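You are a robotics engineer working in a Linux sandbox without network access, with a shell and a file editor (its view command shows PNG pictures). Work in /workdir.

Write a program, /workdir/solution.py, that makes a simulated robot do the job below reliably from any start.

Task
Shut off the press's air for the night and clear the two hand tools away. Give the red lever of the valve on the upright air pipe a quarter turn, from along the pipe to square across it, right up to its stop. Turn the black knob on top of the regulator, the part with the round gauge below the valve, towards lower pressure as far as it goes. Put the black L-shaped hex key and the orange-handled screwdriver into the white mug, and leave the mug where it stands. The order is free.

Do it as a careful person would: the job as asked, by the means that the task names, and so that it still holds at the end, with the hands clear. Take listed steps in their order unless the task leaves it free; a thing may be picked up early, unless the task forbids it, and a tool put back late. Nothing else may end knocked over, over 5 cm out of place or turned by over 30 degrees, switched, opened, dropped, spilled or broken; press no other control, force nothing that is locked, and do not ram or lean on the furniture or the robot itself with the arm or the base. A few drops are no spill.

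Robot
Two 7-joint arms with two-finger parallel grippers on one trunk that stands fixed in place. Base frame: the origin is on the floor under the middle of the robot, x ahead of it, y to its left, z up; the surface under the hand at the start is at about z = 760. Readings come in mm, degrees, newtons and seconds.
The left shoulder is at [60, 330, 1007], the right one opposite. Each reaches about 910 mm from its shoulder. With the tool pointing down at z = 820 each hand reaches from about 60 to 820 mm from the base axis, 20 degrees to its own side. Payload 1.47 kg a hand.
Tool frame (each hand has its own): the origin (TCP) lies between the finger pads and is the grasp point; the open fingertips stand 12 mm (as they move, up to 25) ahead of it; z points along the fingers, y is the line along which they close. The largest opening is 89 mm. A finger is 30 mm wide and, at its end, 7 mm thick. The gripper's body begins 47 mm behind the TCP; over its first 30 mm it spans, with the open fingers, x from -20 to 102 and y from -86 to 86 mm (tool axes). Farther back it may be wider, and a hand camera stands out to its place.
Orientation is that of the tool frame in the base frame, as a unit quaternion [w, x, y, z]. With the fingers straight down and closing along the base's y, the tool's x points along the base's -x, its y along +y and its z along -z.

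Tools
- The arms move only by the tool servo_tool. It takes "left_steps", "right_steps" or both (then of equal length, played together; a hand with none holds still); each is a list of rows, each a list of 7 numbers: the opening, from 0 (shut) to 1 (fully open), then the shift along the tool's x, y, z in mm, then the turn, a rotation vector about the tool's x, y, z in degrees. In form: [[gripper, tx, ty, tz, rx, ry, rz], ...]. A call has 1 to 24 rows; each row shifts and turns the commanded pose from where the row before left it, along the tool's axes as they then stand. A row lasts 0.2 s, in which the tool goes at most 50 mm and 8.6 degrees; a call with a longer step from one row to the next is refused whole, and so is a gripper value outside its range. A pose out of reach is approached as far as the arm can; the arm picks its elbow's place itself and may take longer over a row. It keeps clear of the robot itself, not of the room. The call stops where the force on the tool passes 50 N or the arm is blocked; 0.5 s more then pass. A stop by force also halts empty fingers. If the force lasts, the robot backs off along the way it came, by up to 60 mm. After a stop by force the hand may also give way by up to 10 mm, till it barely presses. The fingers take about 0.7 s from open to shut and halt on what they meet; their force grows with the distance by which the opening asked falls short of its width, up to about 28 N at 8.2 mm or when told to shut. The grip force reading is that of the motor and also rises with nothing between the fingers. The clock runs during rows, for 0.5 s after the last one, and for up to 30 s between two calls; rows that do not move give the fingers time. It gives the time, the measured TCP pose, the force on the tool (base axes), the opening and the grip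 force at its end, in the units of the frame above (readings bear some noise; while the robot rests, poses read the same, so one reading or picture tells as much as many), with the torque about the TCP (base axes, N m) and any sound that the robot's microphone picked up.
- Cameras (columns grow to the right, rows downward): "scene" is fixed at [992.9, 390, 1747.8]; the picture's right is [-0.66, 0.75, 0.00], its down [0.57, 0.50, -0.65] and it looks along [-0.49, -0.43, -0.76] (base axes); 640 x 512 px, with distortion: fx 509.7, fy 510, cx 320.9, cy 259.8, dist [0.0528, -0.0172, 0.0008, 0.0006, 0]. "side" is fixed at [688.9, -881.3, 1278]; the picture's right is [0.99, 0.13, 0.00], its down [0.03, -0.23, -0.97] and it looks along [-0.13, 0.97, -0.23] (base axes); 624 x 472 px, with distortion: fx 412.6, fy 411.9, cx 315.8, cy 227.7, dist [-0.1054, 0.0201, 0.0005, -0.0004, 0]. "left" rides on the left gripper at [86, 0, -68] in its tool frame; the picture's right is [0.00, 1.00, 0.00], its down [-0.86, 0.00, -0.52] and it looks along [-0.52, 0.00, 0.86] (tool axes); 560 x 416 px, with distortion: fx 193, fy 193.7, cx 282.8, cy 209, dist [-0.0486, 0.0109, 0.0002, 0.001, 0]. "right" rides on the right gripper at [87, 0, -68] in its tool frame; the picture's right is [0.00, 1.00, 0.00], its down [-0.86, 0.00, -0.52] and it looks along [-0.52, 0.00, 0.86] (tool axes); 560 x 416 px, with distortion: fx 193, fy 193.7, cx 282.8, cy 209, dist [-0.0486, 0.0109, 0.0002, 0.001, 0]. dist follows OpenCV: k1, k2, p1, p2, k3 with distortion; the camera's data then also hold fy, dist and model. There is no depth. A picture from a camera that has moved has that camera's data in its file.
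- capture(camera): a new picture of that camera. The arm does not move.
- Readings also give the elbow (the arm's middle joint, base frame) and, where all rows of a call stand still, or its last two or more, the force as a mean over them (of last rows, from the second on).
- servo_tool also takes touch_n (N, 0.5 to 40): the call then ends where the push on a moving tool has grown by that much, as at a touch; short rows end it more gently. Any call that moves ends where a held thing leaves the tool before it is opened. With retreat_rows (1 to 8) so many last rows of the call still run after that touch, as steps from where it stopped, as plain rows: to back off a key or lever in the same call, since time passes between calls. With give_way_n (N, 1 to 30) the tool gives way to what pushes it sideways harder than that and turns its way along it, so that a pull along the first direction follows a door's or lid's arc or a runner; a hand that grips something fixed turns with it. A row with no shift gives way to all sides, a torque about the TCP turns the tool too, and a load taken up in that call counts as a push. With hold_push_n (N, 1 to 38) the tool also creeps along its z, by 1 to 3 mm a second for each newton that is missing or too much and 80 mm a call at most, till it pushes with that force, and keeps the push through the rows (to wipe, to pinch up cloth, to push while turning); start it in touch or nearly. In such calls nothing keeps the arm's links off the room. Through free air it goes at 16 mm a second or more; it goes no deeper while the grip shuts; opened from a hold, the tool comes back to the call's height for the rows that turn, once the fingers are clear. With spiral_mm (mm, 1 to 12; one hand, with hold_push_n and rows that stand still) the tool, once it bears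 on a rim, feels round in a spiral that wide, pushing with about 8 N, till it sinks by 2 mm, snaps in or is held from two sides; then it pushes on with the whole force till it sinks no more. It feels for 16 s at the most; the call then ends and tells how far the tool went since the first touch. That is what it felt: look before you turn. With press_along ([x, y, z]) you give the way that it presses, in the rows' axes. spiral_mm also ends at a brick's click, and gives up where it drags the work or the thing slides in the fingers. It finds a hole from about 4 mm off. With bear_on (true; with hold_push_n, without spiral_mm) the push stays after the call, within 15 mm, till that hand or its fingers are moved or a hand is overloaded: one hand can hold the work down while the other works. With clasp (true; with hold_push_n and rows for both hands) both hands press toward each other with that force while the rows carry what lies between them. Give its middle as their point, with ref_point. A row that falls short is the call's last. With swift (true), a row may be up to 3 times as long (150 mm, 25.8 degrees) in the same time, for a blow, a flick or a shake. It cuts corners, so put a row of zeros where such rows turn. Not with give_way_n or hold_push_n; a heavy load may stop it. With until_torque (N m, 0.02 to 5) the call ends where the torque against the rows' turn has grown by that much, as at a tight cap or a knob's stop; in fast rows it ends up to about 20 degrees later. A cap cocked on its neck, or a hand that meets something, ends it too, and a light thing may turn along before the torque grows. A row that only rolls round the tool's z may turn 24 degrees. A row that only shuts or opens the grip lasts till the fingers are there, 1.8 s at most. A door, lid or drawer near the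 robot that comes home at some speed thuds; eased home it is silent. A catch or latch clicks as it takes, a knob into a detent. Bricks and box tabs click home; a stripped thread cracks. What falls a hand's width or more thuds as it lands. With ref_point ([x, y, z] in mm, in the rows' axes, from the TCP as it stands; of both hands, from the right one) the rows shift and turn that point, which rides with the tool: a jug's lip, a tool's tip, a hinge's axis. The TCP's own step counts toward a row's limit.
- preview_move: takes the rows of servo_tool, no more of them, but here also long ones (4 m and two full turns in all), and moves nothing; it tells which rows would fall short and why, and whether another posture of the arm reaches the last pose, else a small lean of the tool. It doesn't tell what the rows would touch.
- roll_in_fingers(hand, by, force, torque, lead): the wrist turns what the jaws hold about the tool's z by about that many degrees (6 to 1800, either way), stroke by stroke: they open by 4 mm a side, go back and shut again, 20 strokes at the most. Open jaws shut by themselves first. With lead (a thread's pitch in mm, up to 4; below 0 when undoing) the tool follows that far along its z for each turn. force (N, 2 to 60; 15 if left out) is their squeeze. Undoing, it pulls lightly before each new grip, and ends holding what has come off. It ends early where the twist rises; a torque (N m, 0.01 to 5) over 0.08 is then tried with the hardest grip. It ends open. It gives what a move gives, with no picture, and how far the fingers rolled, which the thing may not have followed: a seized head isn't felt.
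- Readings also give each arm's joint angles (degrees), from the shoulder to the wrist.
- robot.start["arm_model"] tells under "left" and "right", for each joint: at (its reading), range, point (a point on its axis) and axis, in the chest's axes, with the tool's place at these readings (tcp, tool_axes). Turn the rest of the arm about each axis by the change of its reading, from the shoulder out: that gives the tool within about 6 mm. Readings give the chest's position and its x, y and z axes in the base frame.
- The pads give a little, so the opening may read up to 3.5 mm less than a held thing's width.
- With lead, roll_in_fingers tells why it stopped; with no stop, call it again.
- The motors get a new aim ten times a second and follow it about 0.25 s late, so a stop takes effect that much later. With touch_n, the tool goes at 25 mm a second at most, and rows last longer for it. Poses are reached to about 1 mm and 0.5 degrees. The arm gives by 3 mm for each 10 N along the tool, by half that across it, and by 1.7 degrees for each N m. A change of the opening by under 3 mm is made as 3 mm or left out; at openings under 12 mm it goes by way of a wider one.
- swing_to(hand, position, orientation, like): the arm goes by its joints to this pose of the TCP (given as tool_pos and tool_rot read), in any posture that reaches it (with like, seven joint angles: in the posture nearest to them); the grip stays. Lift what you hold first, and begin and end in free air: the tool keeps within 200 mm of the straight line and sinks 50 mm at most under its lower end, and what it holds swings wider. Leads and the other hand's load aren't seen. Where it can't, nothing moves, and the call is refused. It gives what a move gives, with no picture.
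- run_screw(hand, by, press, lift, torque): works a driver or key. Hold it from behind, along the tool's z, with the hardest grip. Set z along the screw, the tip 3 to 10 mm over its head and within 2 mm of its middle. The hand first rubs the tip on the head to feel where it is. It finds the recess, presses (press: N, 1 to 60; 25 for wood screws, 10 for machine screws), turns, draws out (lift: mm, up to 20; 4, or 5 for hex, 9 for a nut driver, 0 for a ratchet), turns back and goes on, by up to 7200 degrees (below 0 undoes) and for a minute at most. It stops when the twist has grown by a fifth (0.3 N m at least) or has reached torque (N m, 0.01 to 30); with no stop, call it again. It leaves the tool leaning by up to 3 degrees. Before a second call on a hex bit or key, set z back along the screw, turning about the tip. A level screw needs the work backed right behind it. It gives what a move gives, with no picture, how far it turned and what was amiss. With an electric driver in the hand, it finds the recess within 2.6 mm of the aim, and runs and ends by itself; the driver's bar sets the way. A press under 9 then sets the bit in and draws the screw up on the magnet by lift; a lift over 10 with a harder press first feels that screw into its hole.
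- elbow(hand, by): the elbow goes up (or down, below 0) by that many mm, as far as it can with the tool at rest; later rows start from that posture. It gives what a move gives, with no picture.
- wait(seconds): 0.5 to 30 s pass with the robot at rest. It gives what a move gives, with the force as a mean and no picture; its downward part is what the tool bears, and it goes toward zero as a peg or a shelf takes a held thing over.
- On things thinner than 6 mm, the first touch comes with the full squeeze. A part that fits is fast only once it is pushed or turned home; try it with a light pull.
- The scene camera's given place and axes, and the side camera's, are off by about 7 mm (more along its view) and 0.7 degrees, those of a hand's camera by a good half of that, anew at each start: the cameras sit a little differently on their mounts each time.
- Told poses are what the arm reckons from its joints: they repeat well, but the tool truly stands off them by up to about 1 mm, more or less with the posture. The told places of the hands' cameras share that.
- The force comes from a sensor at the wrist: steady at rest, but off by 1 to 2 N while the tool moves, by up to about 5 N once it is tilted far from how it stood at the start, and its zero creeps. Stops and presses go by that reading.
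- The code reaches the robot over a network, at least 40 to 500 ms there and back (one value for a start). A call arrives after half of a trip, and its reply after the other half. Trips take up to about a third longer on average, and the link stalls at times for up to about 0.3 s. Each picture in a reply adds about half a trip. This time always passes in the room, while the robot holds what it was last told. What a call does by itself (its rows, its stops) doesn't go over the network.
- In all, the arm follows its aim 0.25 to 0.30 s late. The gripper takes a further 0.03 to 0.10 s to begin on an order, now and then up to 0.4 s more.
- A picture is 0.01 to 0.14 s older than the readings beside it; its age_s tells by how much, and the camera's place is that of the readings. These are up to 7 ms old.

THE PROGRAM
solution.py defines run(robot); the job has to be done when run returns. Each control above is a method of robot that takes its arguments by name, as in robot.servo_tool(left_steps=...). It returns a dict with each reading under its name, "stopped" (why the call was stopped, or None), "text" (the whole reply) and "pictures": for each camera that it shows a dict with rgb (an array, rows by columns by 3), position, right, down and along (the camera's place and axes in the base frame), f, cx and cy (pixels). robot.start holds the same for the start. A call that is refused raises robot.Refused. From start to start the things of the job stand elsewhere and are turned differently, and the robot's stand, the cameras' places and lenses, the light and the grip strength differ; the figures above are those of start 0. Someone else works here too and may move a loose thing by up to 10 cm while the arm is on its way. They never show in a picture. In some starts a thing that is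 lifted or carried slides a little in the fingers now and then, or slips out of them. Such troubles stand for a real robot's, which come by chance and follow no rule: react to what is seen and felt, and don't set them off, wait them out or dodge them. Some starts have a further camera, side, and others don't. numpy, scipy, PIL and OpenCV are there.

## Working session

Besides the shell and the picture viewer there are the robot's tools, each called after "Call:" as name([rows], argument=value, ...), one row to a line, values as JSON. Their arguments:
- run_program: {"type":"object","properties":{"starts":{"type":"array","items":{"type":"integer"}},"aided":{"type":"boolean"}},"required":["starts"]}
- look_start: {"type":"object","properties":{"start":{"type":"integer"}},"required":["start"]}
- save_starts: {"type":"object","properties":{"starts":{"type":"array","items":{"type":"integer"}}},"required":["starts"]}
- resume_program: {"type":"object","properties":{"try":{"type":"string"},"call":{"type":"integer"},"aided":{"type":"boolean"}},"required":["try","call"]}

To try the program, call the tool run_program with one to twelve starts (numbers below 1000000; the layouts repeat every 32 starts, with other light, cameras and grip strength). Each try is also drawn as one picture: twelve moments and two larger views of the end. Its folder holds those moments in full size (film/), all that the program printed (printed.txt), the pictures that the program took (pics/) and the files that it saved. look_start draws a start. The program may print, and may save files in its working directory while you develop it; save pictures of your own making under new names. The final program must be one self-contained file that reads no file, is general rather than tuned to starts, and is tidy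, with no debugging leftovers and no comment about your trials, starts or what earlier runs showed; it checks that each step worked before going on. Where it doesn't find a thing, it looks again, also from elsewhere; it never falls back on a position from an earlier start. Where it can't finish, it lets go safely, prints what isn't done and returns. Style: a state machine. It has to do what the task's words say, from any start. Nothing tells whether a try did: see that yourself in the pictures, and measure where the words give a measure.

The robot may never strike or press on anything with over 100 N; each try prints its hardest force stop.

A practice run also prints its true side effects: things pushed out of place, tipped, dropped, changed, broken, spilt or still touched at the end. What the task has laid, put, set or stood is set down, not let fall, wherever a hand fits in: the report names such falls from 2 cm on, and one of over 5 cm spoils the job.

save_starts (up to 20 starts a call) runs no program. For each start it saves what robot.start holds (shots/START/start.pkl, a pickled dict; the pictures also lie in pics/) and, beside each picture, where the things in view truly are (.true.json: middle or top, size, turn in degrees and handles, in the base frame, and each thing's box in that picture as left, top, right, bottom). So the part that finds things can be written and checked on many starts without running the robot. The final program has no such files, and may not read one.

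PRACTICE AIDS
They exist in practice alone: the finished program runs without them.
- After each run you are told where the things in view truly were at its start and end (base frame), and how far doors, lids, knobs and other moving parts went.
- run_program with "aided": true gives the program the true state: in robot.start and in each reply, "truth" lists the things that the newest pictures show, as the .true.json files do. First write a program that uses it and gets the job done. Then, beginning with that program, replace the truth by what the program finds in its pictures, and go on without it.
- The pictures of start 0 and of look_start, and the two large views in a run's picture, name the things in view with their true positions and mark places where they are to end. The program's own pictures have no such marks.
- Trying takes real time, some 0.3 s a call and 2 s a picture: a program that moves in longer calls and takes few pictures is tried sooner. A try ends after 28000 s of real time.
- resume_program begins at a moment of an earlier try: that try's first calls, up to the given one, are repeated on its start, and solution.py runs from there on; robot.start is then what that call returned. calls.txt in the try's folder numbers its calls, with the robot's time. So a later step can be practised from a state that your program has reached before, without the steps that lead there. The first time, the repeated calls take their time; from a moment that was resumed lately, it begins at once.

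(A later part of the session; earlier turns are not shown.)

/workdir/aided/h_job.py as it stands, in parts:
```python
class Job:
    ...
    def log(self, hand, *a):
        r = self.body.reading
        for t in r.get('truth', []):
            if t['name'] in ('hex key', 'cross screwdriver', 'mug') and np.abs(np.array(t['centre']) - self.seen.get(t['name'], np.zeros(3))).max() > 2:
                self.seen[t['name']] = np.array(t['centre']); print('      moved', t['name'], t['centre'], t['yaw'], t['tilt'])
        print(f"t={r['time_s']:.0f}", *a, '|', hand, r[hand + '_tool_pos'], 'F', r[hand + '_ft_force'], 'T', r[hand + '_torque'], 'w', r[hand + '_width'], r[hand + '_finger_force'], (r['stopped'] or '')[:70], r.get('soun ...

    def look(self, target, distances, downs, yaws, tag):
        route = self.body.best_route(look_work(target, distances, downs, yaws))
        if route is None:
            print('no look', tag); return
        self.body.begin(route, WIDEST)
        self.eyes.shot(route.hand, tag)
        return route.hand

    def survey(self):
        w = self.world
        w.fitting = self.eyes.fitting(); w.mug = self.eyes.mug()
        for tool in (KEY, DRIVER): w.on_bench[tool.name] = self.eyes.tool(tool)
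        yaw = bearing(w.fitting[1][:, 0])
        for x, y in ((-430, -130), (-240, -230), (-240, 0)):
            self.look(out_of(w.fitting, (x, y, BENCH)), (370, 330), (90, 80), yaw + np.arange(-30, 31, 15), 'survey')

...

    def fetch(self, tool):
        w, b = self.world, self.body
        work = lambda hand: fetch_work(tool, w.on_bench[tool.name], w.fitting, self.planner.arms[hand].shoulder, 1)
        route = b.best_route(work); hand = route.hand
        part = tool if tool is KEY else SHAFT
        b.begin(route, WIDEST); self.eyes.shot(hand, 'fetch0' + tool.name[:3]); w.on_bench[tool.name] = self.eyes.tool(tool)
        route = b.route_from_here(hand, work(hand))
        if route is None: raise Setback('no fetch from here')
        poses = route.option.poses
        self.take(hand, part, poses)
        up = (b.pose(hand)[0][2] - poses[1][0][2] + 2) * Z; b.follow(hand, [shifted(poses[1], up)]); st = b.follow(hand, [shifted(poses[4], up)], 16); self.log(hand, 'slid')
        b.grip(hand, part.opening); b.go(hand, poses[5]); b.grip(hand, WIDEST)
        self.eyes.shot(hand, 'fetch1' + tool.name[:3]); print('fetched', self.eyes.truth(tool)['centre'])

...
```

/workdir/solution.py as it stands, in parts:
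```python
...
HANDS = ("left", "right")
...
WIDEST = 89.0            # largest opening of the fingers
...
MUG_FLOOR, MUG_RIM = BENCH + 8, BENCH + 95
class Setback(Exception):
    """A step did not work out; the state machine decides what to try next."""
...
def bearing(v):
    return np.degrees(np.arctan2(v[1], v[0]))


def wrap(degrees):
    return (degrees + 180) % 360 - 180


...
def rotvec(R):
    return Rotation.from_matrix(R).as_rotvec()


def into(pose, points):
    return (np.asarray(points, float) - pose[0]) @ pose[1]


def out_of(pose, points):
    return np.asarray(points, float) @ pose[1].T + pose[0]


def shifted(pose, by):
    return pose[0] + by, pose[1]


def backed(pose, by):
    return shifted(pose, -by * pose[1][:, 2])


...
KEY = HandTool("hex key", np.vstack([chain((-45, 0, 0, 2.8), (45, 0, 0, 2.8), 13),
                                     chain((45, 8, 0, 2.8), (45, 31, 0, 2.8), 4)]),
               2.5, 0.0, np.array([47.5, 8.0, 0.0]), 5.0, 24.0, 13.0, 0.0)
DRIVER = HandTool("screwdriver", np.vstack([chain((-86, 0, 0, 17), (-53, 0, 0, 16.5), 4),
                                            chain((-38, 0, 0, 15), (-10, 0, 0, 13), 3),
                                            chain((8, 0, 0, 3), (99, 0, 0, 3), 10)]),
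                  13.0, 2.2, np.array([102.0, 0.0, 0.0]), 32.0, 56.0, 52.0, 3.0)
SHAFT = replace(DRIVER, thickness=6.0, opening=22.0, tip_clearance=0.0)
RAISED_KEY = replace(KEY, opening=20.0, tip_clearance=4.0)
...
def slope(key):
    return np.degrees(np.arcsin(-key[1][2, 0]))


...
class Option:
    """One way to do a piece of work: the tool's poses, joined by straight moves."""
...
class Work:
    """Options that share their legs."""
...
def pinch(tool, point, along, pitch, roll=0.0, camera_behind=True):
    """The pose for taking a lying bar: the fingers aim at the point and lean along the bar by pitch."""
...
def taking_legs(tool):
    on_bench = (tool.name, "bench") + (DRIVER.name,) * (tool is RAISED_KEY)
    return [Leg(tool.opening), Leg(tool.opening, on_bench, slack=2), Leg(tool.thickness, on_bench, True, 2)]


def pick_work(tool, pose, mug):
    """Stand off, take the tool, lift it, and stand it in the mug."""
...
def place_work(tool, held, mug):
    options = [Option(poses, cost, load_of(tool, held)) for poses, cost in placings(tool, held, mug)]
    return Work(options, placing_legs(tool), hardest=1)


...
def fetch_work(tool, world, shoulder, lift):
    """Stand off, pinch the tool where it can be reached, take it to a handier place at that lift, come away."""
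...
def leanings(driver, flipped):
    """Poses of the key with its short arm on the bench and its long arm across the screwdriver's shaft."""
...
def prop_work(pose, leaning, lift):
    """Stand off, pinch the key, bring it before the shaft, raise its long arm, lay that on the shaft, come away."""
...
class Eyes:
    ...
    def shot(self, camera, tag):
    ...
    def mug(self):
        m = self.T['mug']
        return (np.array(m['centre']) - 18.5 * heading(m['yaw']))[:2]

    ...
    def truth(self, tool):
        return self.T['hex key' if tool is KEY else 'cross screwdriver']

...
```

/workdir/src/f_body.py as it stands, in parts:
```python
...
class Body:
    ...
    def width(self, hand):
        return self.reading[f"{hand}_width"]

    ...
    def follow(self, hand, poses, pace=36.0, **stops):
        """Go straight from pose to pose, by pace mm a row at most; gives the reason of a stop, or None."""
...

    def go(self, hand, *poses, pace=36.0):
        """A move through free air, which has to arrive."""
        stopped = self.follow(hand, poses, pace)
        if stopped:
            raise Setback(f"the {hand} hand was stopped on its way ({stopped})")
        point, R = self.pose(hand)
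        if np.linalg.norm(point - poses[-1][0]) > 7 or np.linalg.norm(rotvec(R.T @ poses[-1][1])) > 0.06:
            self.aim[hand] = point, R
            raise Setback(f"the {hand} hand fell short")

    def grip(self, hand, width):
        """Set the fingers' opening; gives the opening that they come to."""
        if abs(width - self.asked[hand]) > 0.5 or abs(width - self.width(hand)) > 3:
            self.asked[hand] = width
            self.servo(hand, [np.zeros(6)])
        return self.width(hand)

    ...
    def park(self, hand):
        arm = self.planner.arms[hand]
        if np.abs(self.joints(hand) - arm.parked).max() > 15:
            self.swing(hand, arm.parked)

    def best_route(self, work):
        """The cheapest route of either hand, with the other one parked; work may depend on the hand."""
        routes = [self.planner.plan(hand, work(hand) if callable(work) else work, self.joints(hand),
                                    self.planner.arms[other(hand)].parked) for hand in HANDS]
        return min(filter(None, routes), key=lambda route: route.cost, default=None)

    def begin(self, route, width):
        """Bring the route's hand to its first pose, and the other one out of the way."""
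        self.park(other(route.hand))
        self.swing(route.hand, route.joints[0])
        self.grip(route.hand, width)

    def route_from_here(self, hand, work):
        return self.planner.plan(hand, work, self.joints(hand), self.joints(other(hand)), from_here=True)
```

Call:
run_program(starts=[6,1], aided=true)

```text
start 6: the program crashed; ended at 128 s after 70 calls; force stops 0; side effects: none; picture: runs/016_start6/film.png
truly, at the start (base frame, mm): red air valve middle [871.0, -100.0, 1179.0], turned to 0.0 degrees (shut 90.0, open 0.0); pressure knob middle [900.0, -195.0, 971.0], turned to 200.0 degrees (shut 0.0, open 320.0); hex key middle [683.0, -63.0, 762.0], turned 157.0 degrees; mug middle [422.0, -22.0, 807.0], turned 100.0 degrees; cross screwdriver middle [607.0, -231.0, 775.0], turned -149.0 degrees
truly, at the end (base frame, mm): red air valve middle [871.0, -100.0, 1179.0], turned to 0.0 degrees (shut 90.0, open 0.0); pressure knob middle [900.0, -195.0, 971.0], turned to 200.0 degrees (shut 0.0, open 320.0); hex key middle [679.0, -61.0, 762.0], turned 155.0 degrees; mug middle [422.0, -22.0, 807.0], turned 100.0 degrees; cross screwdriver middle [607.0, -231.0, 775.0], turned -149.0 degrees
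truly, parts that move: red air valve turns from 90 (shut) to 0 (open) degrees: 0 at the start, 0 to 0 on the way, 0 at the end; pressure knob turns from 0 (shut) to 320 (open) degrees: 200 at the start, 200 to 200 on the way, 200 at the end
 [-31.9   0.4  23.3] tilt 0 [760.0, 765.0] w 23.9 0.1 F [-0.4  0.   0.9] and): the force on the tool changed by as muc
    shut t 85.7 z 784.8 h [-31.3   0.1  21.8] tilt 0 [760.0, 765.0] w 6.5 26.5 F [-0.5  0.5  6.2] 
    rest t 87.2 z 784.8 h [-31.2   0.1  21.8] tilt 0 [760.0, 765.0] w 6.5 27.3 F [-0.1  0.6  5.9] 
    h12 t 88.7 z 791.5 h [-31.2   0.4  22.4] tilt 0 [766.0, 772.0] w 6.5 27.1 F [ 0.   0.  -0.4] 
    h25 t 90.1 z 805.4 h [-30.9  -0.   22.3] tilt 0 [780.0, 785.0] w 6.5 27.2 F [ 0.1  0.  -0.5] 
    h2 t 91.7 z 785.0 h [-31.2  -0.   22. ] tilt 0 [760.0, 765.0] w 6.5 27.7 F [-0.7 -0.7  4.2] 
RESULT 0 7 5 True 2
TRIAL 0 7 5
    touch t 98.8 z 785.2 h [-31.2   1.4  23. ] tilt 0 [760.0, 765.0] w 23.9 0.0 F [-0.1 -0.2  0.7] and): the force on the tool changed by as muc
    shut t 102.3 z 785.1 h [-30.5   0.3  22.1] tilt 0 [760.0, 765.0] w 6.5 27.1 F [-0.8 -1.3  6.9] 
    rest t 103.8 z 785.1 h [-30.5   0.2  22.1] tilt 0 [760.0, 765.0] w 6.5 27.2 F [-0.4 -0.9  6.5] 
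    h12 t 105.2 z 791.4 h [-29.9   0.6  22.3] tilt 0 [766.0, 772.0] w 6.5 27.1 F [ 0.   0.  -0.5] 
    h25 t 106.8 z 805.4 h [-31.   -0.3  22.3] tilt 0 [780.0, 786.0] w 6.5 27.0 F [ 0.   0.1 -0.3] 
    h2 t 108.3 z 784.8 h [-30.4   0.5  21.7] tilt 0 [760.0, 765.0] w 6.5 27.4 F [-0.7 -0.1  3.7] 
RESULT 0 7 5 True 2
TRIAL 0 10 5
    touch t 115.1 z 785.3 h [-31.6   0.4  23.2] tilt 0 [760.0, 765.0] w 23.9 0.0 F [ 0.1 -0.1  0.4] and): the force on the tool changed by as muc
    shut t 119.0 z 784.9 h [-30.6   0.6  21.9] tilt 0 [760.0, 765.0] w 6.5 27.0 F [-2.4 -1.  10.4] 
    rest t 120.3 z 784.9 h [-30.6   0.4  21.9] tilt 0 [760.0, 765.0] w 6.5 27.6 F [ 0.1 -0.7  8.9] 
    h12 t 121.8 z 789.0 h [-30.6   0.2  22.8] tilt 1 [764.0, 770.0] w 6.5 26.9 F [ 0.   0.  -0.4] 
    h25 t 123.2 z 802.3 h [-30.4   0.   22.1] tilt 1 [777.0, 783.0] w 6.5 27.0 F [ 0.1 -0.1 -0.5] 
    h2 t 124.9 z 785.0 h [-30.5  -0.3  21.9] tilt 0 [760.0, 765.0] w 6.5 27.3 F [-1.3 -1.1  7.7] 
RESULT 0 10 5 True 2
Traceback (most recent call last):
  File "solution.py", line 1096, in run
    b.grip(hand, 24); b.go(hand, backed(g, 60))
                      ~~~~^^^^^^^^^^^^^^^^^^^^^
  File "solution.py", line 804, in go
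    raise Setback(f"the {hand} hand fell short")
<run_path>.Setback: the right hand fell short

start 1: the program crashed; ended at 122 s after 88 calls; force stops 0; side effects: none; picture: runs/016_start1/film.png
truly, at the start (base frame, mm): red air valve middle [821.0, 50.0, 1179.0], turned to 0.0 degrees (shut 90.0, open 0.0); pressure knob middle [850.0, -45.0, 971.0], turned to 200.0 degrees (shut 0.0, open 320.0); hex key middle [553.0, 134.0, 762.0], turned 70.0 degrees; mug middle [379.0, -103.0, 807.0], turned -153.0 degrees; cross screwdriver middle [676.0, -200.0, 775.0], turned -40.0 degrees
truly, at the end (base frame, mm): red air valve middle [821.0, 50.0, 1179.0], turned to 0.0 degrees (shut 90.0, open 0.0); pressure knob middle [850.0, -45.0, 971.0], turned to 200.0 degrees (shut 0.0, open 320.0); hex key middle [553.0, 135.0, 762.0], turned 70.0 degrees; mug middle [379.0, -103.0, 807.0], turned -153.0 degrees; cross screwdriver middle [676.0, -200.0, 775.0], turned -40.0 degrees
truly, parts that move: red air valve turns from 90 (shut) to 0 (open) degrees: 0 at the start, 0 to 0 on the way, 0 at the end; pressure knob turns from 0 (shut) to 320 (open) degrees: 200 at the start, 200 to 200 on the way, 200 at the end
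ESULT 0 7 5 True 2
TRIAL 0 10 5
    touch t 86.6 z 784.9 h [30.3 -0.9 22.9] tilt 0 [760.0, 765.0] w 24.0 0.1 F [0.4 0.3 0.3] nd): the force on the tool changed by as much
    shut t 90.0 z 784.9 h [30.2  0.2 21.9] tilt 0 [760.0, 765.0] w 6.4 26.7 F [-2.6  0.9 11.5] 
    rest t 91.0 z 784.9 h [29.8 -0.6 21.9] tilt 0 [760.0, 765.0] w 6.4 27.1 F [-1.4  0.   9.8] 
    h12 t 92.1 z 790.8 h [30.5 -0.4 22.9] tilt 1 [766.0, 772.0] w 6.4 26.5 F [ 0.3  0.7 -0.7] 
    h25 t 93.1 z 803.9 h [30.1 -0.6 21.9] tilt 1 [779.0, 785.0] w 6.4 27.0 F [ 0.1  0.5 -0.8] 
    h2 t 94.2 z 784.7 h [30.4 -0.1 21.7] tilt 0 [760.0, 765.0] w 6.4 27.6 F [-1.1  0.6  6.1] 
RESULT 0 10 5 True 2
TRIAL 0 10 5
    touch t 99.3 z 785.1 h [31.8 -0.3 23.1] tilt 0 [760.0, 765.0] w 24.0 0.0 F [-0.1  0.9  0.4] nd): the force on the tool changed by as much
    shut t 102.6 z 784.6 h [31.2 -0.8 21.5] tilt 0 [760.0, 765.0] w 6.4 27.6 F [-1.5  2.   9.6] 
    rest t 103.6 z 784.6 h [31.3 -0.6 21.5] tilt 0 [760.0, 765.0] w 6.4 27.6 F [-0.5  1.5  8.6] 
    h12 t 104.6 z 791.6 h [31.6 -0.6 22.6] tilt 1 [767.0, 772.0] w 6.4 27.6 F [ 0.3  0.6 -0.6] 
    h25 t 105.6 z 804.2 h [31.7  0.1 22.2] tilt 1 [780.0, 785.0] w 6.4 27.3 F [ 0.2  0.5 -0.4] 
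    h2 t 106.8 z 784.6 h [31.6 -0.2 21.6] tilt 0 [760.0, 765.0] w 6.4 26.8 F [-0.6  1.   4.4] 
RESULT 0 10 5 True 2
TRIAL 0 10 5
    touch t 111.7 z 785.1 h [30.3 -1.5 23.1] tilt 0 [760.0, 765.0] w 24.0 0.0 F [0.4 0.3 0.3] nd): the force on the tool changed by as much
    shut t 115.1 z 784.5 h [30.8 -0.  21.6] tilt 0 [760.0, 765.0] w 6.4 26.3 F [-2.1  1.1 11.8] 
    rest t 116.1 z 784.5 h [30.5 -0.8 21.5] tilt 0 [760.0, 765.0] w 6.4 27.3 F [-1.8  0.5 10.9] 
    h12 t 117.0 z 789.7 h [29.8 -0.3 21.8] tilt 1 [765.0, 771.0] w 6.4 27.4 F [ 0.3  0.2 -0.4] 
    h25 t 118.0 z 803.1 h [29.8  0.3 22.2] tilt 1 [778.0, 784.0] w 6.4 27.8 F [ 0.3  0.4 -0.3] 
    h2 t 119.2 z 784.5 h [30.2 -0.8 21.5] tilt 0 [760.0, 765.0] w 6.4 27.1 F [-2.3  1.4  9.4] 
RESULT 0 10 5 True 2
Traceback (most recent call last):
  File "solution.py", line 1096, in run
    b.grip(hand, 24); b.go(hand, backed(g, 60))
                      ~~~~^^^^^^^^^^^^^^^^^^^^^
  File "solution.py", line 804, in go
    raise Setback(f"the {hand} hand fell short")
<run_path>.Setback: the left hand fell short
```

```bash
cd /workdir && for s in 6 1; do echo "=== $s"; grep RESULT runs/016_start$s/printed.txt | tr '\n' ';' | sed 's/RESULT//g'; echo; done; grep -E 'TRIAL|touch|shut|rest' runs/016_start6/printed.txt | cut -c1-150 | head -60
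```

```text
=== 6
 0 4 5 True 2; 0 4 5 True 2; 0 4 5 True 2; 0 7 5 True 2; 0 7 5 True 2; 0 7 5 True 2; 0 10 5 True 2;
=== 1
 0 4 5 True 2; 0 4 5 True 2; 0 4 5 True 2; 0 7 5 True 2; 0 7 5 True 2; 0 7 5 True 2; 0 10 5 True 2; 0 10 5 True 2; 0 10 5 True 2;
TRIAL 0 4 5
    touch t 16.9 z 785.5 h [-31.   -0.9  23.6] tilt 0 [760.0, 765.0] w 23.6 0.0 F [ 0.  -0.3  1. ] and): the force on the tool changed by as muc
    shut t 20.7 z 785.0 h [-29.6   0.5  22. ] tilt 0 [760.0, 765.0] w 6.5 27.3 F [ 0.9 -0.4  3.2] 
    rest t 22.1 z 785.0 h [-29.7   0.5  22. ] tilt 0 [760.0, 765.0] w 6.5 26.6 F [ 0.8 -0.5  3.2] 
TRIAL 0 4 5
    touch t 33.1 z 785.2 h [-31.5  -0.5  23.2] tilt 0 [760.0, 765.0] w 23.9 0.0 F [-0.3 -0.3  1.1] and): the force on the tool changed by as muc
    shut t 36.7 z 784.9 h [-30.3   0.2  21.9] tilt 1 [760.0, 765.0] w 6.5 27.5 F [ 0.2 -1.2  3.6] 
    rest t 38.2 z 784.9 h [-30.4   0.1  21.9] tilt 1 [760.0, 765.0] w 6.5 27.8 F [ 0.3 -1.3  3.5] 
TRIAL 0 4 5
    touch t 49.7 z 785.5 h [-31.6  -0.5  23.4] tilt 0 [760.0, 765.0] w 23.9 0.0 F [-0.1 -0.4  0.7] and): the force on the tool changed by as muc
    shut t 53.3 z 784.9 h [-32.2  -0.2  21.9] tilt 1 [760.0, 766.0] w 6.5 27.5 F [-0.8  0.3  4.7] 
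    rest t 54.7 z 784.9 h [-32.2  -0.2  21.9] tilt 1 [760.0, 766.0] w 6.5 27.0 F [-1.   0.3  4.8] 
TRIAL 0 7 5
    touch t 65.8 z 785.2 h [-31.1  -0.2  23.2] tilt 0 [760.0, 765.0] w 23.9 0.0 F [ 0.3 -0.3  0.6] and): the force on the tool changed by as muc
    shut t 69.6 z 785.0 h [-29.9   0.   22. ] tilt 0 [760.0, 765.0] w 6.5 27.0 F [-0.2 -0.7  6.3] 
    rest t 71.1 z 785.0 h [-29.9  -0.1  22. ] tilt 0 [760.0, 765.0] w 6.5 27.4 F [ 0.1 -0.4  6.2] 
TRIAL 0 7 5
    touch t 82.0 z 785.4 h [-31.9   0.4  23.3] tilt 0 [760.0, 765.0] w 23.9 0.1 F [-0.4  0.   0.9] and): the force on the tool changed by as muc
    shut t 85.7 z 784.8 h [-31.3   0.1  21.8] tilt 0 [760.0, 765.0] w 6.5 26.5 F [-0.5  0.5  6.2] 
    rest t 87.2 z 784.8 h [-31.2   0.1  21.8] tilt 0 [760.0, 765.0] w 6.5 27.3 F [-0.1  0.6  5.9] 
TRIAL 0 7 5
    touch t 98.8 z 785.2 h [-31.2   1.4  23. ] tilt 0 [760.0, 765.0] w 23.9 0.0 F [-0.1 -0.2  0.7] and): the force on the tool changed by as muc
    shut t 102.3 z 785.1 h [-30.5   0.3  22.1] tilt 0 [760.0, 765.0] w 6.5 27.1 F [-0.8 -1.3  6.9] 
    rest t 103.8 z 785.1 h [-30.5   0.2  22.1] tilt 0 [760.0, 765.0] w 6.5 27.2 F [-0.4 -0.9  6.5] 
TRIAL 0 10 5
    touch t 115.1 z 785.3 h [-31.6   0.4  23.2] tilt 0 [760.0, 765.0] w 23.9 0.0 F [ 0.1 -0.1  0.4] and): the force on the tool changed by as muc
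    shut t 119.0 z 784.9 h [-30.6   0.6  21.9] tilt 0 [760.0, 765.0] w 6.5 27.0 F [-2.4 -1.  10.4] 
    rest t 120.3 z 784.9 h [-30.6   0.4  21.9] tilt 0 [760.0, 765.0] w 6.5 27.6 F [ 0.1 -0.7  8.9] 
```

```bash
cd /workdir && python - <<'E'
s=open('src/f_body.py').read()
old=s[s.index('    def go(self'):s.index('    def grip(self')]
new='''    def go(self, hand, *poses, pace=36.0):
        """A move through free air, which has to arrive; what it misses by is made good once."""
        for way, tolerance in ((poses, 2.5), (poses[-1:], 7.0)):
            stopped = self.follow(hand, way, pace)
            if stopped:
                raise Setback(f"the {hand} hand was stopped on its way ({stopped})")
            point, R = self.pose(hand)
            if max(np.linalg.norm(point - way[-1][0]), 120 * np.linalg.norm(rotvec(R.T @ way[-1][1]))) < tolerance:
                return
            self.aim[hand] = point, R
        raise Setback(f"the {hand} hand fell short")

'''
s=s.replace(old,new)
open('src/f_body.py','w').write(s)

s=open('aided/h_job.py').read()
a=s.index('    def fetch(self, tool):')
s=s[:a]+'''    def sync(self):
        w = self.world
        for t in self.body.reading.get('truth', []): self.eyes.T[t['name']] = t
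        w.mug = self.eyes.mug()
        for tool in (KEY, DRIVER):
            if tool.name not in w.in_mug: w.on_bench[tool.name] = self.eyes.tool(tool)

    def approach(self, route, tag):
        self.body.begin(route, WIDEST); self.eyes.shot(route.hand, tag); self.sync()
        return route.hand

    def slide(self, hand, part, poses, tag):
        b = self.body
        self.take(hand, part, poses)
        up = (b.pose(hand)[0][2] - poses[1][0][2]) * Z
        st = b.width(hand) < 2 or b.follow(hand, [shifted(p, up) for p in poses[2:-1]], 14); self.log(hand, tag)
        b.grip(hand, KEY.release if part is KEY else part.opening); self.log(hand, 'released')
        b.go(hand, backed(b.pose(hand), 70) if st else poses[-1]); b.grip(hand, WIDEST)
        self.eyes.shot(hand, tag + '1'); self.sync()

    def fetch(self, tool):
        w, b = self.world, self.body
        for lift in (1, 45):
            work = lambda hand: fetch_work(tool, w, self.planner.arms[hand].shoulder, lift)
            route = b.best_route(work)
            if route: break
        else: return False
        hand = self.approach(route, 'fetch0' + tool.name[:3])
        route = b.route_from_here(hand, work(hand))
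        if route is None: raise Setback('no fetch from here')
        self.slide(hand, tool if tool is KEY else SHAFT, route.option.poses, 'fetch' + tool.name[:3])
        return True

    def prop(self):
        w, b = self.world, self.body
        pose = w.on_bench[KEY.name]
        for lift in (1, 24):
            ls = list(leanings(w.on_bench[DRIVER.name], pose[1][2, 2] < 0))
            rs = [(i, b.best_route(prop_work(pose, l, lift))) for i, l in enumerate(ls)]
            for i, r in sorted([x for x in rs if x[1]], key=lambda x: x[1].cost):
                w.on_bench[KEY.name] = ls[i]
                ok = b.best_route(pick_work(RAISED_KEY, ls[i], w.mug)); w.on_bench[KEY.name] = pose
                if ok:
                    hand = self.approach(r, 'prop0'); pose = w.on_bench[KEY.name]
                    l = list(leanings(w.on_bench[DRIVER.name], pose[1][2, 2] < 0))[i]
                    route = b.route_from_here(hand, prop_work(pose, l, lift))
                    if route is None: raise Setback('no prop from here')
                    self.slide(hand, KEY, route.option.poses, 'prop')
                    got = w.on_bench[KEY.name]
                    print('PROP', lift, (got[0] - l[0]).round(1), slope(got).round(1), slope(l).round(1), wrap(bearing(got[1][:, 0]) - bearing(l[1][:, 0])).round(1))
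                    return True
        return False

    def take(self, hand, tool, poses):
        b = self.body
        b.grip(hand, tool.opening)
        b.go(hand, poses[0], backed(poses[1], 12 if tool is KEY else 34))
        if not tool.tip_clearance:
            b.follow(hand, [poses[1], shifted(poses[1], -4 * Z)], 3, touch_n=4)
            b.follow(hand, [shifted(b.aim[hand], -4.5 * Z)], 4); self.log(hand, 'pressed', (b.pose(hand)[0] - poses[1][0]).round(1))
        else:
            b.follow(hand, [poses[1]], touch_n=4); self.log(hand, 'down', (b.pose(hand)[0] - poses[1][0]).round(1))
        b.grip(hand, 0); self.log(hand, 'shut')

    def inhand(self, hand, tool, held, tag):
        self.eyes.shot(hand, tag + tool.name[:3])
        t = self.eyes.truth(tool); P = self.body.pose(hand)
        print('   inhand', tag, into(P, t['centre']).round(1), 'want', out_of(held, (0, 15.3, 0) if tool is KEY else (0, 0, 0)).round(1), 'handle', into(P, t['handles'][0]).round(1), t.get('tilt'))

    def pinchable(self):
        pose = self.world.on_bench[KEY.name]
        gs = [pinch(KEY, out_of(pose, 21 * X), pose[1][:, 0], 0, camera_behind=b) for b in (True, False)]
        return self.body.best_route(Work([Option([backed(g, 70), g]) for g in gs], taking_legs(KEY)[:2], 1))

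    def put(self, tool):
        w, b = self.world, self.body
        self.sync(); part = tool
        if tool is KEY:
            if slope(w.on_bench[KEY.name]) < 6:
                if not self.pinchable(): self.fetch(KEY) or self.fetch(DRIVER)
                else: self.prop() or self.fetch(DRIVER) or self.fetch(KEY)
                return False
            part = RAISED_KEY
        route = b.best_route(pick_work(part, w.on_bench[tool.name], w.mug))
        if route is None:
            self.fetch(tool); return False
        hand = self.approach(route, 'pick' + tool.name[:3])
        route = b.route_from_here(hand, pick_work(part, w.on_bench[tool.name], w.mug))
        if route is None: raise Setback('no pick from here')
        poses, held = route.option.poses, route.option.detail
        self.take(hand, part, poses)
        st = b.follow(hand, [poses[2]], 20); self.log(hand, 'lifted'); self.inhand(hand, tool, held, 'lifted')
        if st or b.width(hand) < 1: b.grip(hand, WIDEST); raise Setback('lost')
        st = b.follow(hand, [poses[3]], 25); self.log(hand, 'over'); self.inhand(hand, tool, held, 'over')
        if st or b.width(hand) < 1: b.grip(hand, WIDEST); raise Setback('lost')
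        w.mug = self.eyes.mug(); del w.on_bench[tool.name]
        route = b.route_from_here(hand, place_work(part, held, w.mug))
        poses = route.option.poses
        b.go(hand, poses[0])
        b.follow(hand, [shifted(poses[1], (0 if tool is KEY else -6) * Z)], touch_n=3); self.log(hand, 'inside', (b.pose(hand)[0] - poses[1][0]).round(1)); self.inhand(hand, tool, held, 'inside')
        b.grip(hand, tool.release); self.log(hand, 'released')
        b.go(hand, poses[2], pace=20); w.in_mug.add(tool.name)
        self.look(np.array([*w.mug, MUG_RIM]), (260, 300), (90, 80), np.arange(-90, 91, 15), 'mug' + tool.name[:3])
        t = self.eyes.truth(tool); print('PUT', t['centre'], t['tilt'], t['foot_top_z'])
        return True


def run(robot):
    job = Job(robot)
    job.survey()
    for tool in (KEY, DRIVER):
        for k in range(12):
            try:
                if job.put(tool): break
            except Setback as s:
                print('SETBACK', s); job.eyes.shot('scene', 'setback')
    for hand in HANDS: job.body.park(hand)
    print('.' * 1500)
'''
open('aided/h_job.py','w').write(s)
E
cat src/[a-f]*.py aided/*.py > solution.py
```

```text
(no output)
```

Call:
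run_program(starts=[10,27,26,6,0,18], aided=true)

```text
start 10: the program ran to its end; ended at 173 s after 87 calls; force stops 0; side effects: none; picture: runs/017_start10/film.png
truly, at the start (base frame, mm): red air valve middle [757.0, 474.0, 1179.0], turned to 0.0 degrees (shut 90.0, open 0.0); pressure knob middle [845.0, 428.0, 971.0], turned to 200.0 degrees (shut 0.0, open 320.0); hex key middle [647.0, 149.0, 762.0], turned 115.0 degrees; mug middle [316.0, 147.0, 807.0], turned -103.0 degrees; cross screwdriver middle [470.0, 186.0, 775.0], turned -53.0 degrees
truly, at the end (base frame, mm): red air valve middle [757.0, 474.0, 1179.0], turned to 0.0 degrees (shut 90.0, open 0.0); pressure knob middle [845.0, 428.0, 971.0], turned to 200.0 degrees (shut 0.0, open 320.0); hex key middle [310.0, 159.0, 813.0], turned 57.0 degrees; mug middle [316.0, 147.0, 807.0], turned -103.0 degrees; cross screwdriver middle [345.0, 184.0, 861.0], turned -141.0 degrees
truly, parts that move: red air valve turns from 90 (shut) to 0 (open) degrees: 0 at the start, 0 to 0 on the way, 0 at the end; pressure knob turns from 0 (shut) to 320 (open) degrees: 200 at the start, 200 to 200 on the way, 200 at the end; gauge needle turns from 0 (shut) to 270 (open) degrees: 135 at the start, 135 to 135 on the way, 135 at the end
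er [470.0, 186.0, 895.0] -53.0 1
t=137 lifted | left [437.8, 233.0, 911.3] F [0.3, 0.0, -1.1] T [0.02, 0.06, 0.0] w 32.0 28.0  
   inhand lifted [-56.9   0.1  16.6] want [-57.    0.3  18. ] handle [-0.5 -0.2 15.5] 1
      moved cross screwdriver [360.0, 198.0, 971.0] -140.0 63
t=143 over | left [370.2, 206.9, 1028.9] F [0.0, 0.2, -1.2] T [0.03, -0.05, -0.01] w 32.0 28.3  
   inhand over [-57.2   0.6  16.3] want [-57.    0.3  18. ] handle [-0.7  0.2 15. ] 63
      moved cross screwdriver [334.0, 177.0, 862.0] -141.0 62
t=151 inside [1.5 1.  0.2] | left [344.9, 185.5, 919.6] F [0.0, 0.5, -1.2] T [0.01, -0.05, -0.04] w 32.0 28.0 stopped in row 4 (left hand): the force on the tool changed by as much 
   inhand inside [-57.   -0.1  16.1] want [-57.    0.3  18. ] handle [-0.2 -0.1 15.2] 62
      moved cross screwdriver [345.0, 184.0, 861.0] -141.0 46
t=153 released | left [345.0, 185.2, 920.0] F [0.0, 0.3, -0.1] T [0.0, -0.02, -0.03] w 52.0 0.2  
PUT [345.0, 184.0, 861.0] 46 [776.0, 946.0]
.........................................................................................................................................................................................................................................................................................................................................................................................................................................................................................................................................................................................................................................................................................................................................................................................................................................................................................................................................................................................................................................................................................................................................................................................................................................................................................................................................................................................................................................................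...................................................................................................

start 27: the program ran to its end; ended at 131 s after 77 calls; force stops 0; side effects: none; picture: runs/017_start27/film.png
truly, at the start (base frame, mm): red air valve middle [821.0, 0.0, 1179.0], turned to 0.0 degrees (shut 90.0, open 0.0); pressure knob middle [850.0, -95.0, 971.0], turned to 200.0 degrees (shut 0.0, open 320.0); hex key middle [413.0, -81.0, 762.0], turned -19.0 degrees; mug middle [396.0, 100.0, 807.0], turned 24.0 degrees; cross screwdriver middle [330.0, -255.0, 775.0], turned 54.0 degrees
truly, at the end (base frame, mm): red air valve middle [821.0, 0.0, 1179.0], turned to 0.0 degrees (shut 90.0, open 0.0); pressure knob middle [850.0, -95.0, 971.0], turned to 200.0 degrees (shut 0.0, open 320.0); hex key middle [393.0, 89.0, 812.0], turned -171.0 degrees; mug middle [396.0, 100.0, 807.0], turned 24.0 degrees; cross screwdriver middle [361.0, 86.0, 859.0], turned 21.0 degrees
truly, parts that move: red air valve turns from 90 (shut) to 0 (open) degrees: 0 at the start, 0 to 0 on the way, 0 at the end; pressure knob turns from 0 (shut) to 320 (open) degrees: 200 at the start, 200 to 200 on the way, 200 at the end; gauge needle turns from 0 (shut) to 270 (open) degrees: 135 at the start, 135 to 135 on the way, 135 at the end
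wdriver [330.0, -254.0, 895.0] 54.0 1
t=102 lifted | left [296.2, -300.8, 907.4] F [-0.4, 0.0, -1.4] T [-0.03, -0.05, 0.01] w 33.2 28.3  
   inhand lifted [-56.9  -0.2  11.3] want [-57.    0.   14.6] handle [-0.3 -0.8 10.4] 1
      moved cross screwdriver [333.0, 77.0, 971.0] 20.0 62
t=106 over | left [315.9, 70.3, 1026.9] F [-1.0, 0.5, -1.5] T [-0.06, 0.0, 0.12] w 32.8 27.9  
   inhand over [-57.1  -0.3  12.7] want [-57.    0.   14.6] handle [-0.5 -0.1 11.2] 63
      moved cross screwdriver [363.0, 87.0, 862.0] 20.0 62
t=113 inside [-1.9 -0.5 -0. ] | left [345.8, 80.6, 917.7] F [-1.3, 0.4, -0.4] T [0.0, -0.16, 0.13] w 32.8 27.9 stopped in row 4 (left hand): the force on the tool changed by as much 
   inhand inside [-57.6  -0.1  11.1] want [-57.    0.   14.6] handle [-0.5  0.5 10.8] 62
      moved cross screwdriver [361.0, 86.0, 859.0] 21.0 58
t=114 released | left [345.7, 80.5, 917.7] F [-1.4, 0.2, -0.3] T [-0.03, -0.08, 0.11] w 51.6 0.0  
PUT [361.0, 86.0, 859.0] 58 [764.0, 954.0]
.........................................................................................................................................................................................................................................................................................................................................................................................................................................................................................................................................................................................................................................................................................................................................................................................................................................................................................................................................................................................................................................................................................................................................................................................................................................................................................................................................................................................................................................................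...................................................................................................

start 26: the program ran to its end; ended at 150 s after 91 calls; force stops 0; side effects: none; picture: runs/017_start26/film.png
truly, at the start (base frame, mm): red air valve middle [871.0, 200.0, 1179.0], turned to 0.0 degrees (shut 90.0, open 0.0); pressure knob middle [900.0, 105.0, 971.0], turned to 200.0 degrees (shut 0.0, open 320.0); hex key middle [608.0, -5.0, 762.0], turned 43.0 degrees; mug middle [400.0, 90.0, 807.0], turned -114.0 degrees; cross screwdriver middle [799.0, 7.0, 775.0], turned -36.0 degrees
truly, at the end (base frame, mm): red air valve middle [871.0, 200.0, 1179.0], turned to 0.0 degrees (shut 90.0, open 0.0); pressure knob middle [900.0, 105.0, 971.0], turned to 200.0 degrees (shut 0.0, open 320.0); hex key middle [414.0, 113.0, 813.0], turned -123.0 degrees; mug middle [400.0, 90.0, 807.0], turned -114.0 degrees; cross screwdriver middle [414.0, 131.0, 862.0], turned -106.0 degrees
truly, parts that move: red air valve turns from 90 (shut) to 0 (open) degrees: 0 at the start, 0 to 0 on the way, 0 at the end; pressure knob turns from 0 (shut) to 320 (open) degrees: 200 at the start, 200 to 200 on the way, 200 at the end; gauge needle turns from 0 (shut) to 270 (open) degrees: 135 at the start, 135 to 135 on the way, 135 at the end
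.0, 161.0, 895.0] -36.0 2
t=128 lifted | left [541.6, 193.8, 907.6] F [-0.2, 0.2, -1.1] T [-0.02, -0.01, -0.01] w 33.2 27.9  
   inhand lifted [-56.8   0.9  12.5] want [-57.   -0.   14.6] handle [-0.8 -0.4 11.6] 2
      moved cross screwdriver [418.0, 156.0, 971.0] -98.0 62
t=132 over | left [420.1, 173.4, 1026.4] F [0.0, 0.3, -1.2] T [0.16, -0.03, 0.07] w 33.2 28.1  
   inhand over [-56.9   0.7  11.6] want [-57.   -0.   14.6] handle [-0.4  0.3 10.3] 62
      moved cross screwdriver [411.0, 125.0, 862.0] -100.0 62
t=138 inside [ 0.4  2.4 -0.3] | left [413.7, 142.2, 917.4] F [-0.3, -0.4, -0.3] T [0.14, 0.01, 0.07] w 32.8 28.2 stopped in row 4 (left hand): the force on the tool changed by as much 
   inhand inside [-56.9   0.4  11.8] want [-57.   -0.   14.6] handle [-0.3  0.7 10.5] 62
      moved cross screwdriver [414.0, 131.0, 862.0] -106.0 50
t=140 released | left [413.7, 141.2, 917.5] F [0.2, -0.1, -0.4] T [0.19, -0.02, 0.12] w 52.0 0.0  
PUT [414.0, 131.0, 862.0] 50 [774.0, 950.0]
.........................................................................................................................................................................................................................................................................................................................................................................................................................................................................................................................................................................................................................................................................................................................................................................................................................................................................................................................................................................................................................................................................................................................................................................................................................................................................................................................................................................................................................................................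...................................................................................................

start 6: the program ran to its end; ended at 160 s after 82 calls; force stops 0; side effects: none; picture: runs/017_start6/film.png
truly, at the start (base frame, mm): red air valve middle [871.0, -100.0, 1179.0], turned to 0.0 degrees (shut 90.0, open 0.0); pressure knob middle [900.0, -195.0, 971.0], turned to 200.0 degrees (shut 0.0, open 320.0); hex key middle [683.0, -63.0, 762.0], turned 157.0 degrees; mug middle [422.0, -22.0, 807.0], turned 100.0 degrees; cross screwdriver middle [607.0, -231.0, 775.0], turned -149.0 degrees
truly, at the end (base frame, mm): red air valve middle [871.0, -100.0, 1179.0], turned to 0.0 degrees (shut 90.0, open 0.0); pressure knob middle [900.0, -195.0, 971.0], turned to 200.0 degrees (shut 0.0, open 320.0); hex key middle [422.0, -50.0, 812.0], turned 73.0 degrees; mug middle [422.0, -23.0, 807.0], turned 100.0 degrees; cross screwdriver middle [414.0, -26.0, 857.0], turned -59.0 degrees
truly, parts that move: red air valve turns from 90 (shut) to 0 (open) degrees: 0 at the start, 0 to 0 on the way, 0 at the end; pressure knob turns from 0 (shut) to 320 (open) degrees: 200 at the start, 200 to 200 on the way, 200 at the end; gauge needle turns from 0 (shut) to 270 (open) degrees: 135 at the start, 135 to 135 on the way, 135 at the end
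5.4, -202.2, 907.2] F [0.0, -0.2, -1.0] T [0.05, -0.03, 0.0] w 33.1 28.2  
   inhand lifted [-57.7   0.1  12.2] want [-57.    0.   14.6] handle [-0.2 -0.4 11.2] 1
      moved cross screwdriver [400.0, 4.0, 971.0] -59.0 62
t=130 over | right [391.4, 18.3, 1027.1] F [-0.3, -0.1, -0.8] T [0.01, -0.02, 0.0] w 33.1 27.3  
   inhand over [-57.6  -0.1  11.9] want [-57.    0.   14.6] handle [-1.2 -0.3 12.4] 62
      moved hex key [422.0, -50.0, 812.0] 75.0 71
      moved cross screwdriver [416.0, -25.0, 862.0] -60.0 62
t=137 inside [-1.1  1.8  0.6] | right [407.4, -9.5, 918.3] F [-0.4, -0.3, 0.7] T [-0.07, -0.07, -0.03] w 33.1 28.2 stopped in row 4 (right hand): the force on the tool changed by as muc 
   inhand inside [-57.4   0.4  12.6] want [-57.    0.   14.6] handle [-0.6 -0.4 11.9] 62
      moved cross screwdriver [414.0, -26.0, 857.0] -59.0 55
t=140 released | right [407.5, -9.5, 918.3] F [-0.3, -0.1, 0.3] T [-0.02, -0.05, -0.02] w 52.4 0.0  
PUT [414.0, -26.0, 857.0] 55 [763.0, 950.0]
.........................................................................................................................................................................................................................................................................................................................................................................................................................................................................................................................................................................................................................................................................................................................................................................................................................................................................................................................................................................................................................................................................................................................................................................................................................................................................................................................................................................................................................................................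...................................................................................................

start 0: the program ran to its end; ended at 151 s after 78 calls; force stops 0; side effects: none; picture: runs/017_start0/film.png
truly, at the start (base frame, mm): red air valve middle [821.0, 50.0, 1179.0], turned to 0.0 degrees (shut 90.0, open 0.0); pressure knob middle [850.0, -45.0, 971.0], turned to 200.0 degrees (shut 0.0, open 320.0); hex key middle [715.0, 158.0, 762.0], turned -12.0 degrees; mug middle [473.0, 50.0, 807.0], turned 166.0 degrees; cross screwdriver middle [581.0, -139.0, 775.0], turned 55.0 degrees
truly, at the end (base frame, mm): red air valve middle [821.0, 50.0, 1179.0], turned to 0.0 degrees (shut 90.0, open 0.0); pressure knob middle [850.0, -45.0, 971.0], turned to 200.0 degrees (shut 0.0, open 320.0); hex key middle [503.0, 40.0, 812.0], turned 128.0 degrees; mug middle [473.0, 50.0, 807.0], turned 166.0 degrees; cross screwdriver middle [504.0, 35.0, 857.0], turned 141.0 degrees
truly, parts that move: red air valve turns from 90 (shut) to 0 (open) degrees: 0 at the start, 0 to 0 on the way, 0 at the end; pressure knob turns from 0 (shut) to 320 (open) degrees: 200 at the start, 200 to 200 on the way, 200 at the end; gauge needle turns from 0 (shut) to 270 (open) degrees: 135 at the start, 135 to 135 on the way, 135 at the end
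580.0, -139.0, 895.0] 56.0 0
t=121 lifted | right [548.6, -186.7, 907.6] F [-0.3, 0.1, -0.2] T [-0.05, -0.04, 0.0] w 33.1 27.3  
   inhand lifted [-58.5   0.3  12.5] want [-57.   -0.   14.6] handle [-1.7  0.6 12.6] 0
      moved cross screwdriver [515.0, 2.0, 970.0] 120.0 61
t=126 over | right [524.4, -12.9, 1026.5] F [-1.8, -0.5, -1.8] T [-0.06, -0.21, 0.18] w 33.1 27.6  
   inhand over [-57.5   0.3  10.8] want [-57.   -0.   14.6] handle [-0.7  0.6 12.1] 61
      moved cross screwdriver [503.0, 34.0, 861.0] 141.0 60
t=134 inside [ 0.7 -0.8 -0.7] | right [517.2, 23.3, 917.0] F [-1.4, 0.5, 0.0] T [0.02, -0.13, 0.03] w 33.1 28.3 stopped in row 4 (right hand): the force on the tool changed by as muc 
   inhand inside [-57.5   0.9  12. ] want [-57.   -0.   14.6] handle [-0.9  0.6 12.7] 60
      moved cross screwdriver [504.0, 35.0, 857.0] 141.0 56
t=136 released | right [517.6, 22.7, 917.1] F [-1.6, 0.3, -0.1] T [-0.02, -0.15, 0.06] w 52.4 0.1  
PUT [504.0, 35.0, 857.0] 56 [762.0, 951.0]
.........................................................................................................................................................................................................................................................................................................................................................................................................................................................................................................................................................................................................................................................................................................................................................................................................................................................................................................................................................................................................................................................................................................................................................................................................................................................................................................................................................................................................................................................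...................................................................................................

start 18: the program ran to its end; ended at 112 s after 55 calls; force stops 0; side effects: none; picture: runs/017_start18/film.png
truly, at the start (base frame, mm): red air valve middle [871.0, 100.0, 1179.0], turned to 0.0 degrees (shut 90.0, open 0.0); pressure knob middle [900.0, 5.0, 971.0], turned to 200.0 degrees (shut 0.0, open 320.0); hex key middle [768.0, -167.0, 762.0], turned 30.0 degrees; mug middle [323.0, 70.0, 807.0], turned 37.0 degrees; cross screwdriver middle [421.0, -137.0, 775.0], turned 29.0 degrees
truly, at the end (base frame, mm): red air valve middle [871.0, 100.0, 1179.0], turned to 0.0 degrees (shut 90.0, open 0.0); pressure knob middle [900.0, 5.0, 971.0], turned to 200.0 degrees (shut 0.0, open 320.0); hex key middle [543.0, -120.0, 762.0], turned -46.0 degrees; mug middle [323.0, 70.0, 807.0], turned 37.0 degrees; cross screwdriver middle [421.0, -137.0, 775.0], turned 30.0 degrees
truly, parts that move: red air valve turns from 90 (shut) to 0 (open) degrees: 0 at the start, 0 to 0 on the way, 0 at the end; pressure knob turns from 0 (shut) to 320 (open) degrees: 200 at the start, 200 to 200 on the way, 200 at the end; gauge needle turns from 0 (shut) to 270 (open) degrees: 135 at the start, 135 to 135 on the way, 135 at the end
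, -121.0, 762.0] 14.0 0
t=52 prop | right [542.5, -132.6, 789.3] F [0.0, 0.0, 1.0] T [0.01, 0.01, -0.01] w 0.0 23.0 stopped in row 12 (right hand): the held thing left the tool; the comm 
      moved hex key [518.0, -114.0, 762.0] 14.0 0
t=54 released | right [542.8, -132.2, 790.0] F [-0.5, -0.3, 2.6] T [0.03, 0.01, -0.02] w 12.8 0.1  
PROP 1 [ 27.9 -23.1 -11.1] -0.0 14.3 60.0
t=66 pressed [-0.1  0.6  0.4] | right [541.0, -123.2, 785.3] F [-3.6, -1.8, 8.5] T [-0.03, 0.11, 0.01] w 23.6 0.0  
t=68 shut | right [542.1, -122.8, 785.3] F [-1.1, -1.0, 8.8] T [-0.05, 0.2, 0.07] w 6.5 27.6  
      moved hex key [538.0, -125.0, 762.0] -47.0 0
t=75 prop | right [540.1, -155.9, 793.2] F [0.1, -0.4, 0.3] T [0.05, -0.02, -0.01] w 0.0 22.2 stopped in row 9 (right hand): the held thing left the tool; the comma 
      moved hex key [543.0, -120.0, 762.0] -46.0 0
t=76 released | right [540.4, -155.8, 794.0] F [0.2, 0.0, 2.3] T [0.03, -0.04, -0.01] w 12.8 0.1  
PROP 1 [ 39.2 -24.9 -11.1] -0.0 14.3 0.0
.........................................................................................................................................................................................................................................................................................................................................................................................................................................................................................................................................................................................................................................................................................................................................................................................................................................................................................................................................................................................................................................................................................................................................................................................................................................................................................................................................................................................................................................................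...................................................................................................
```

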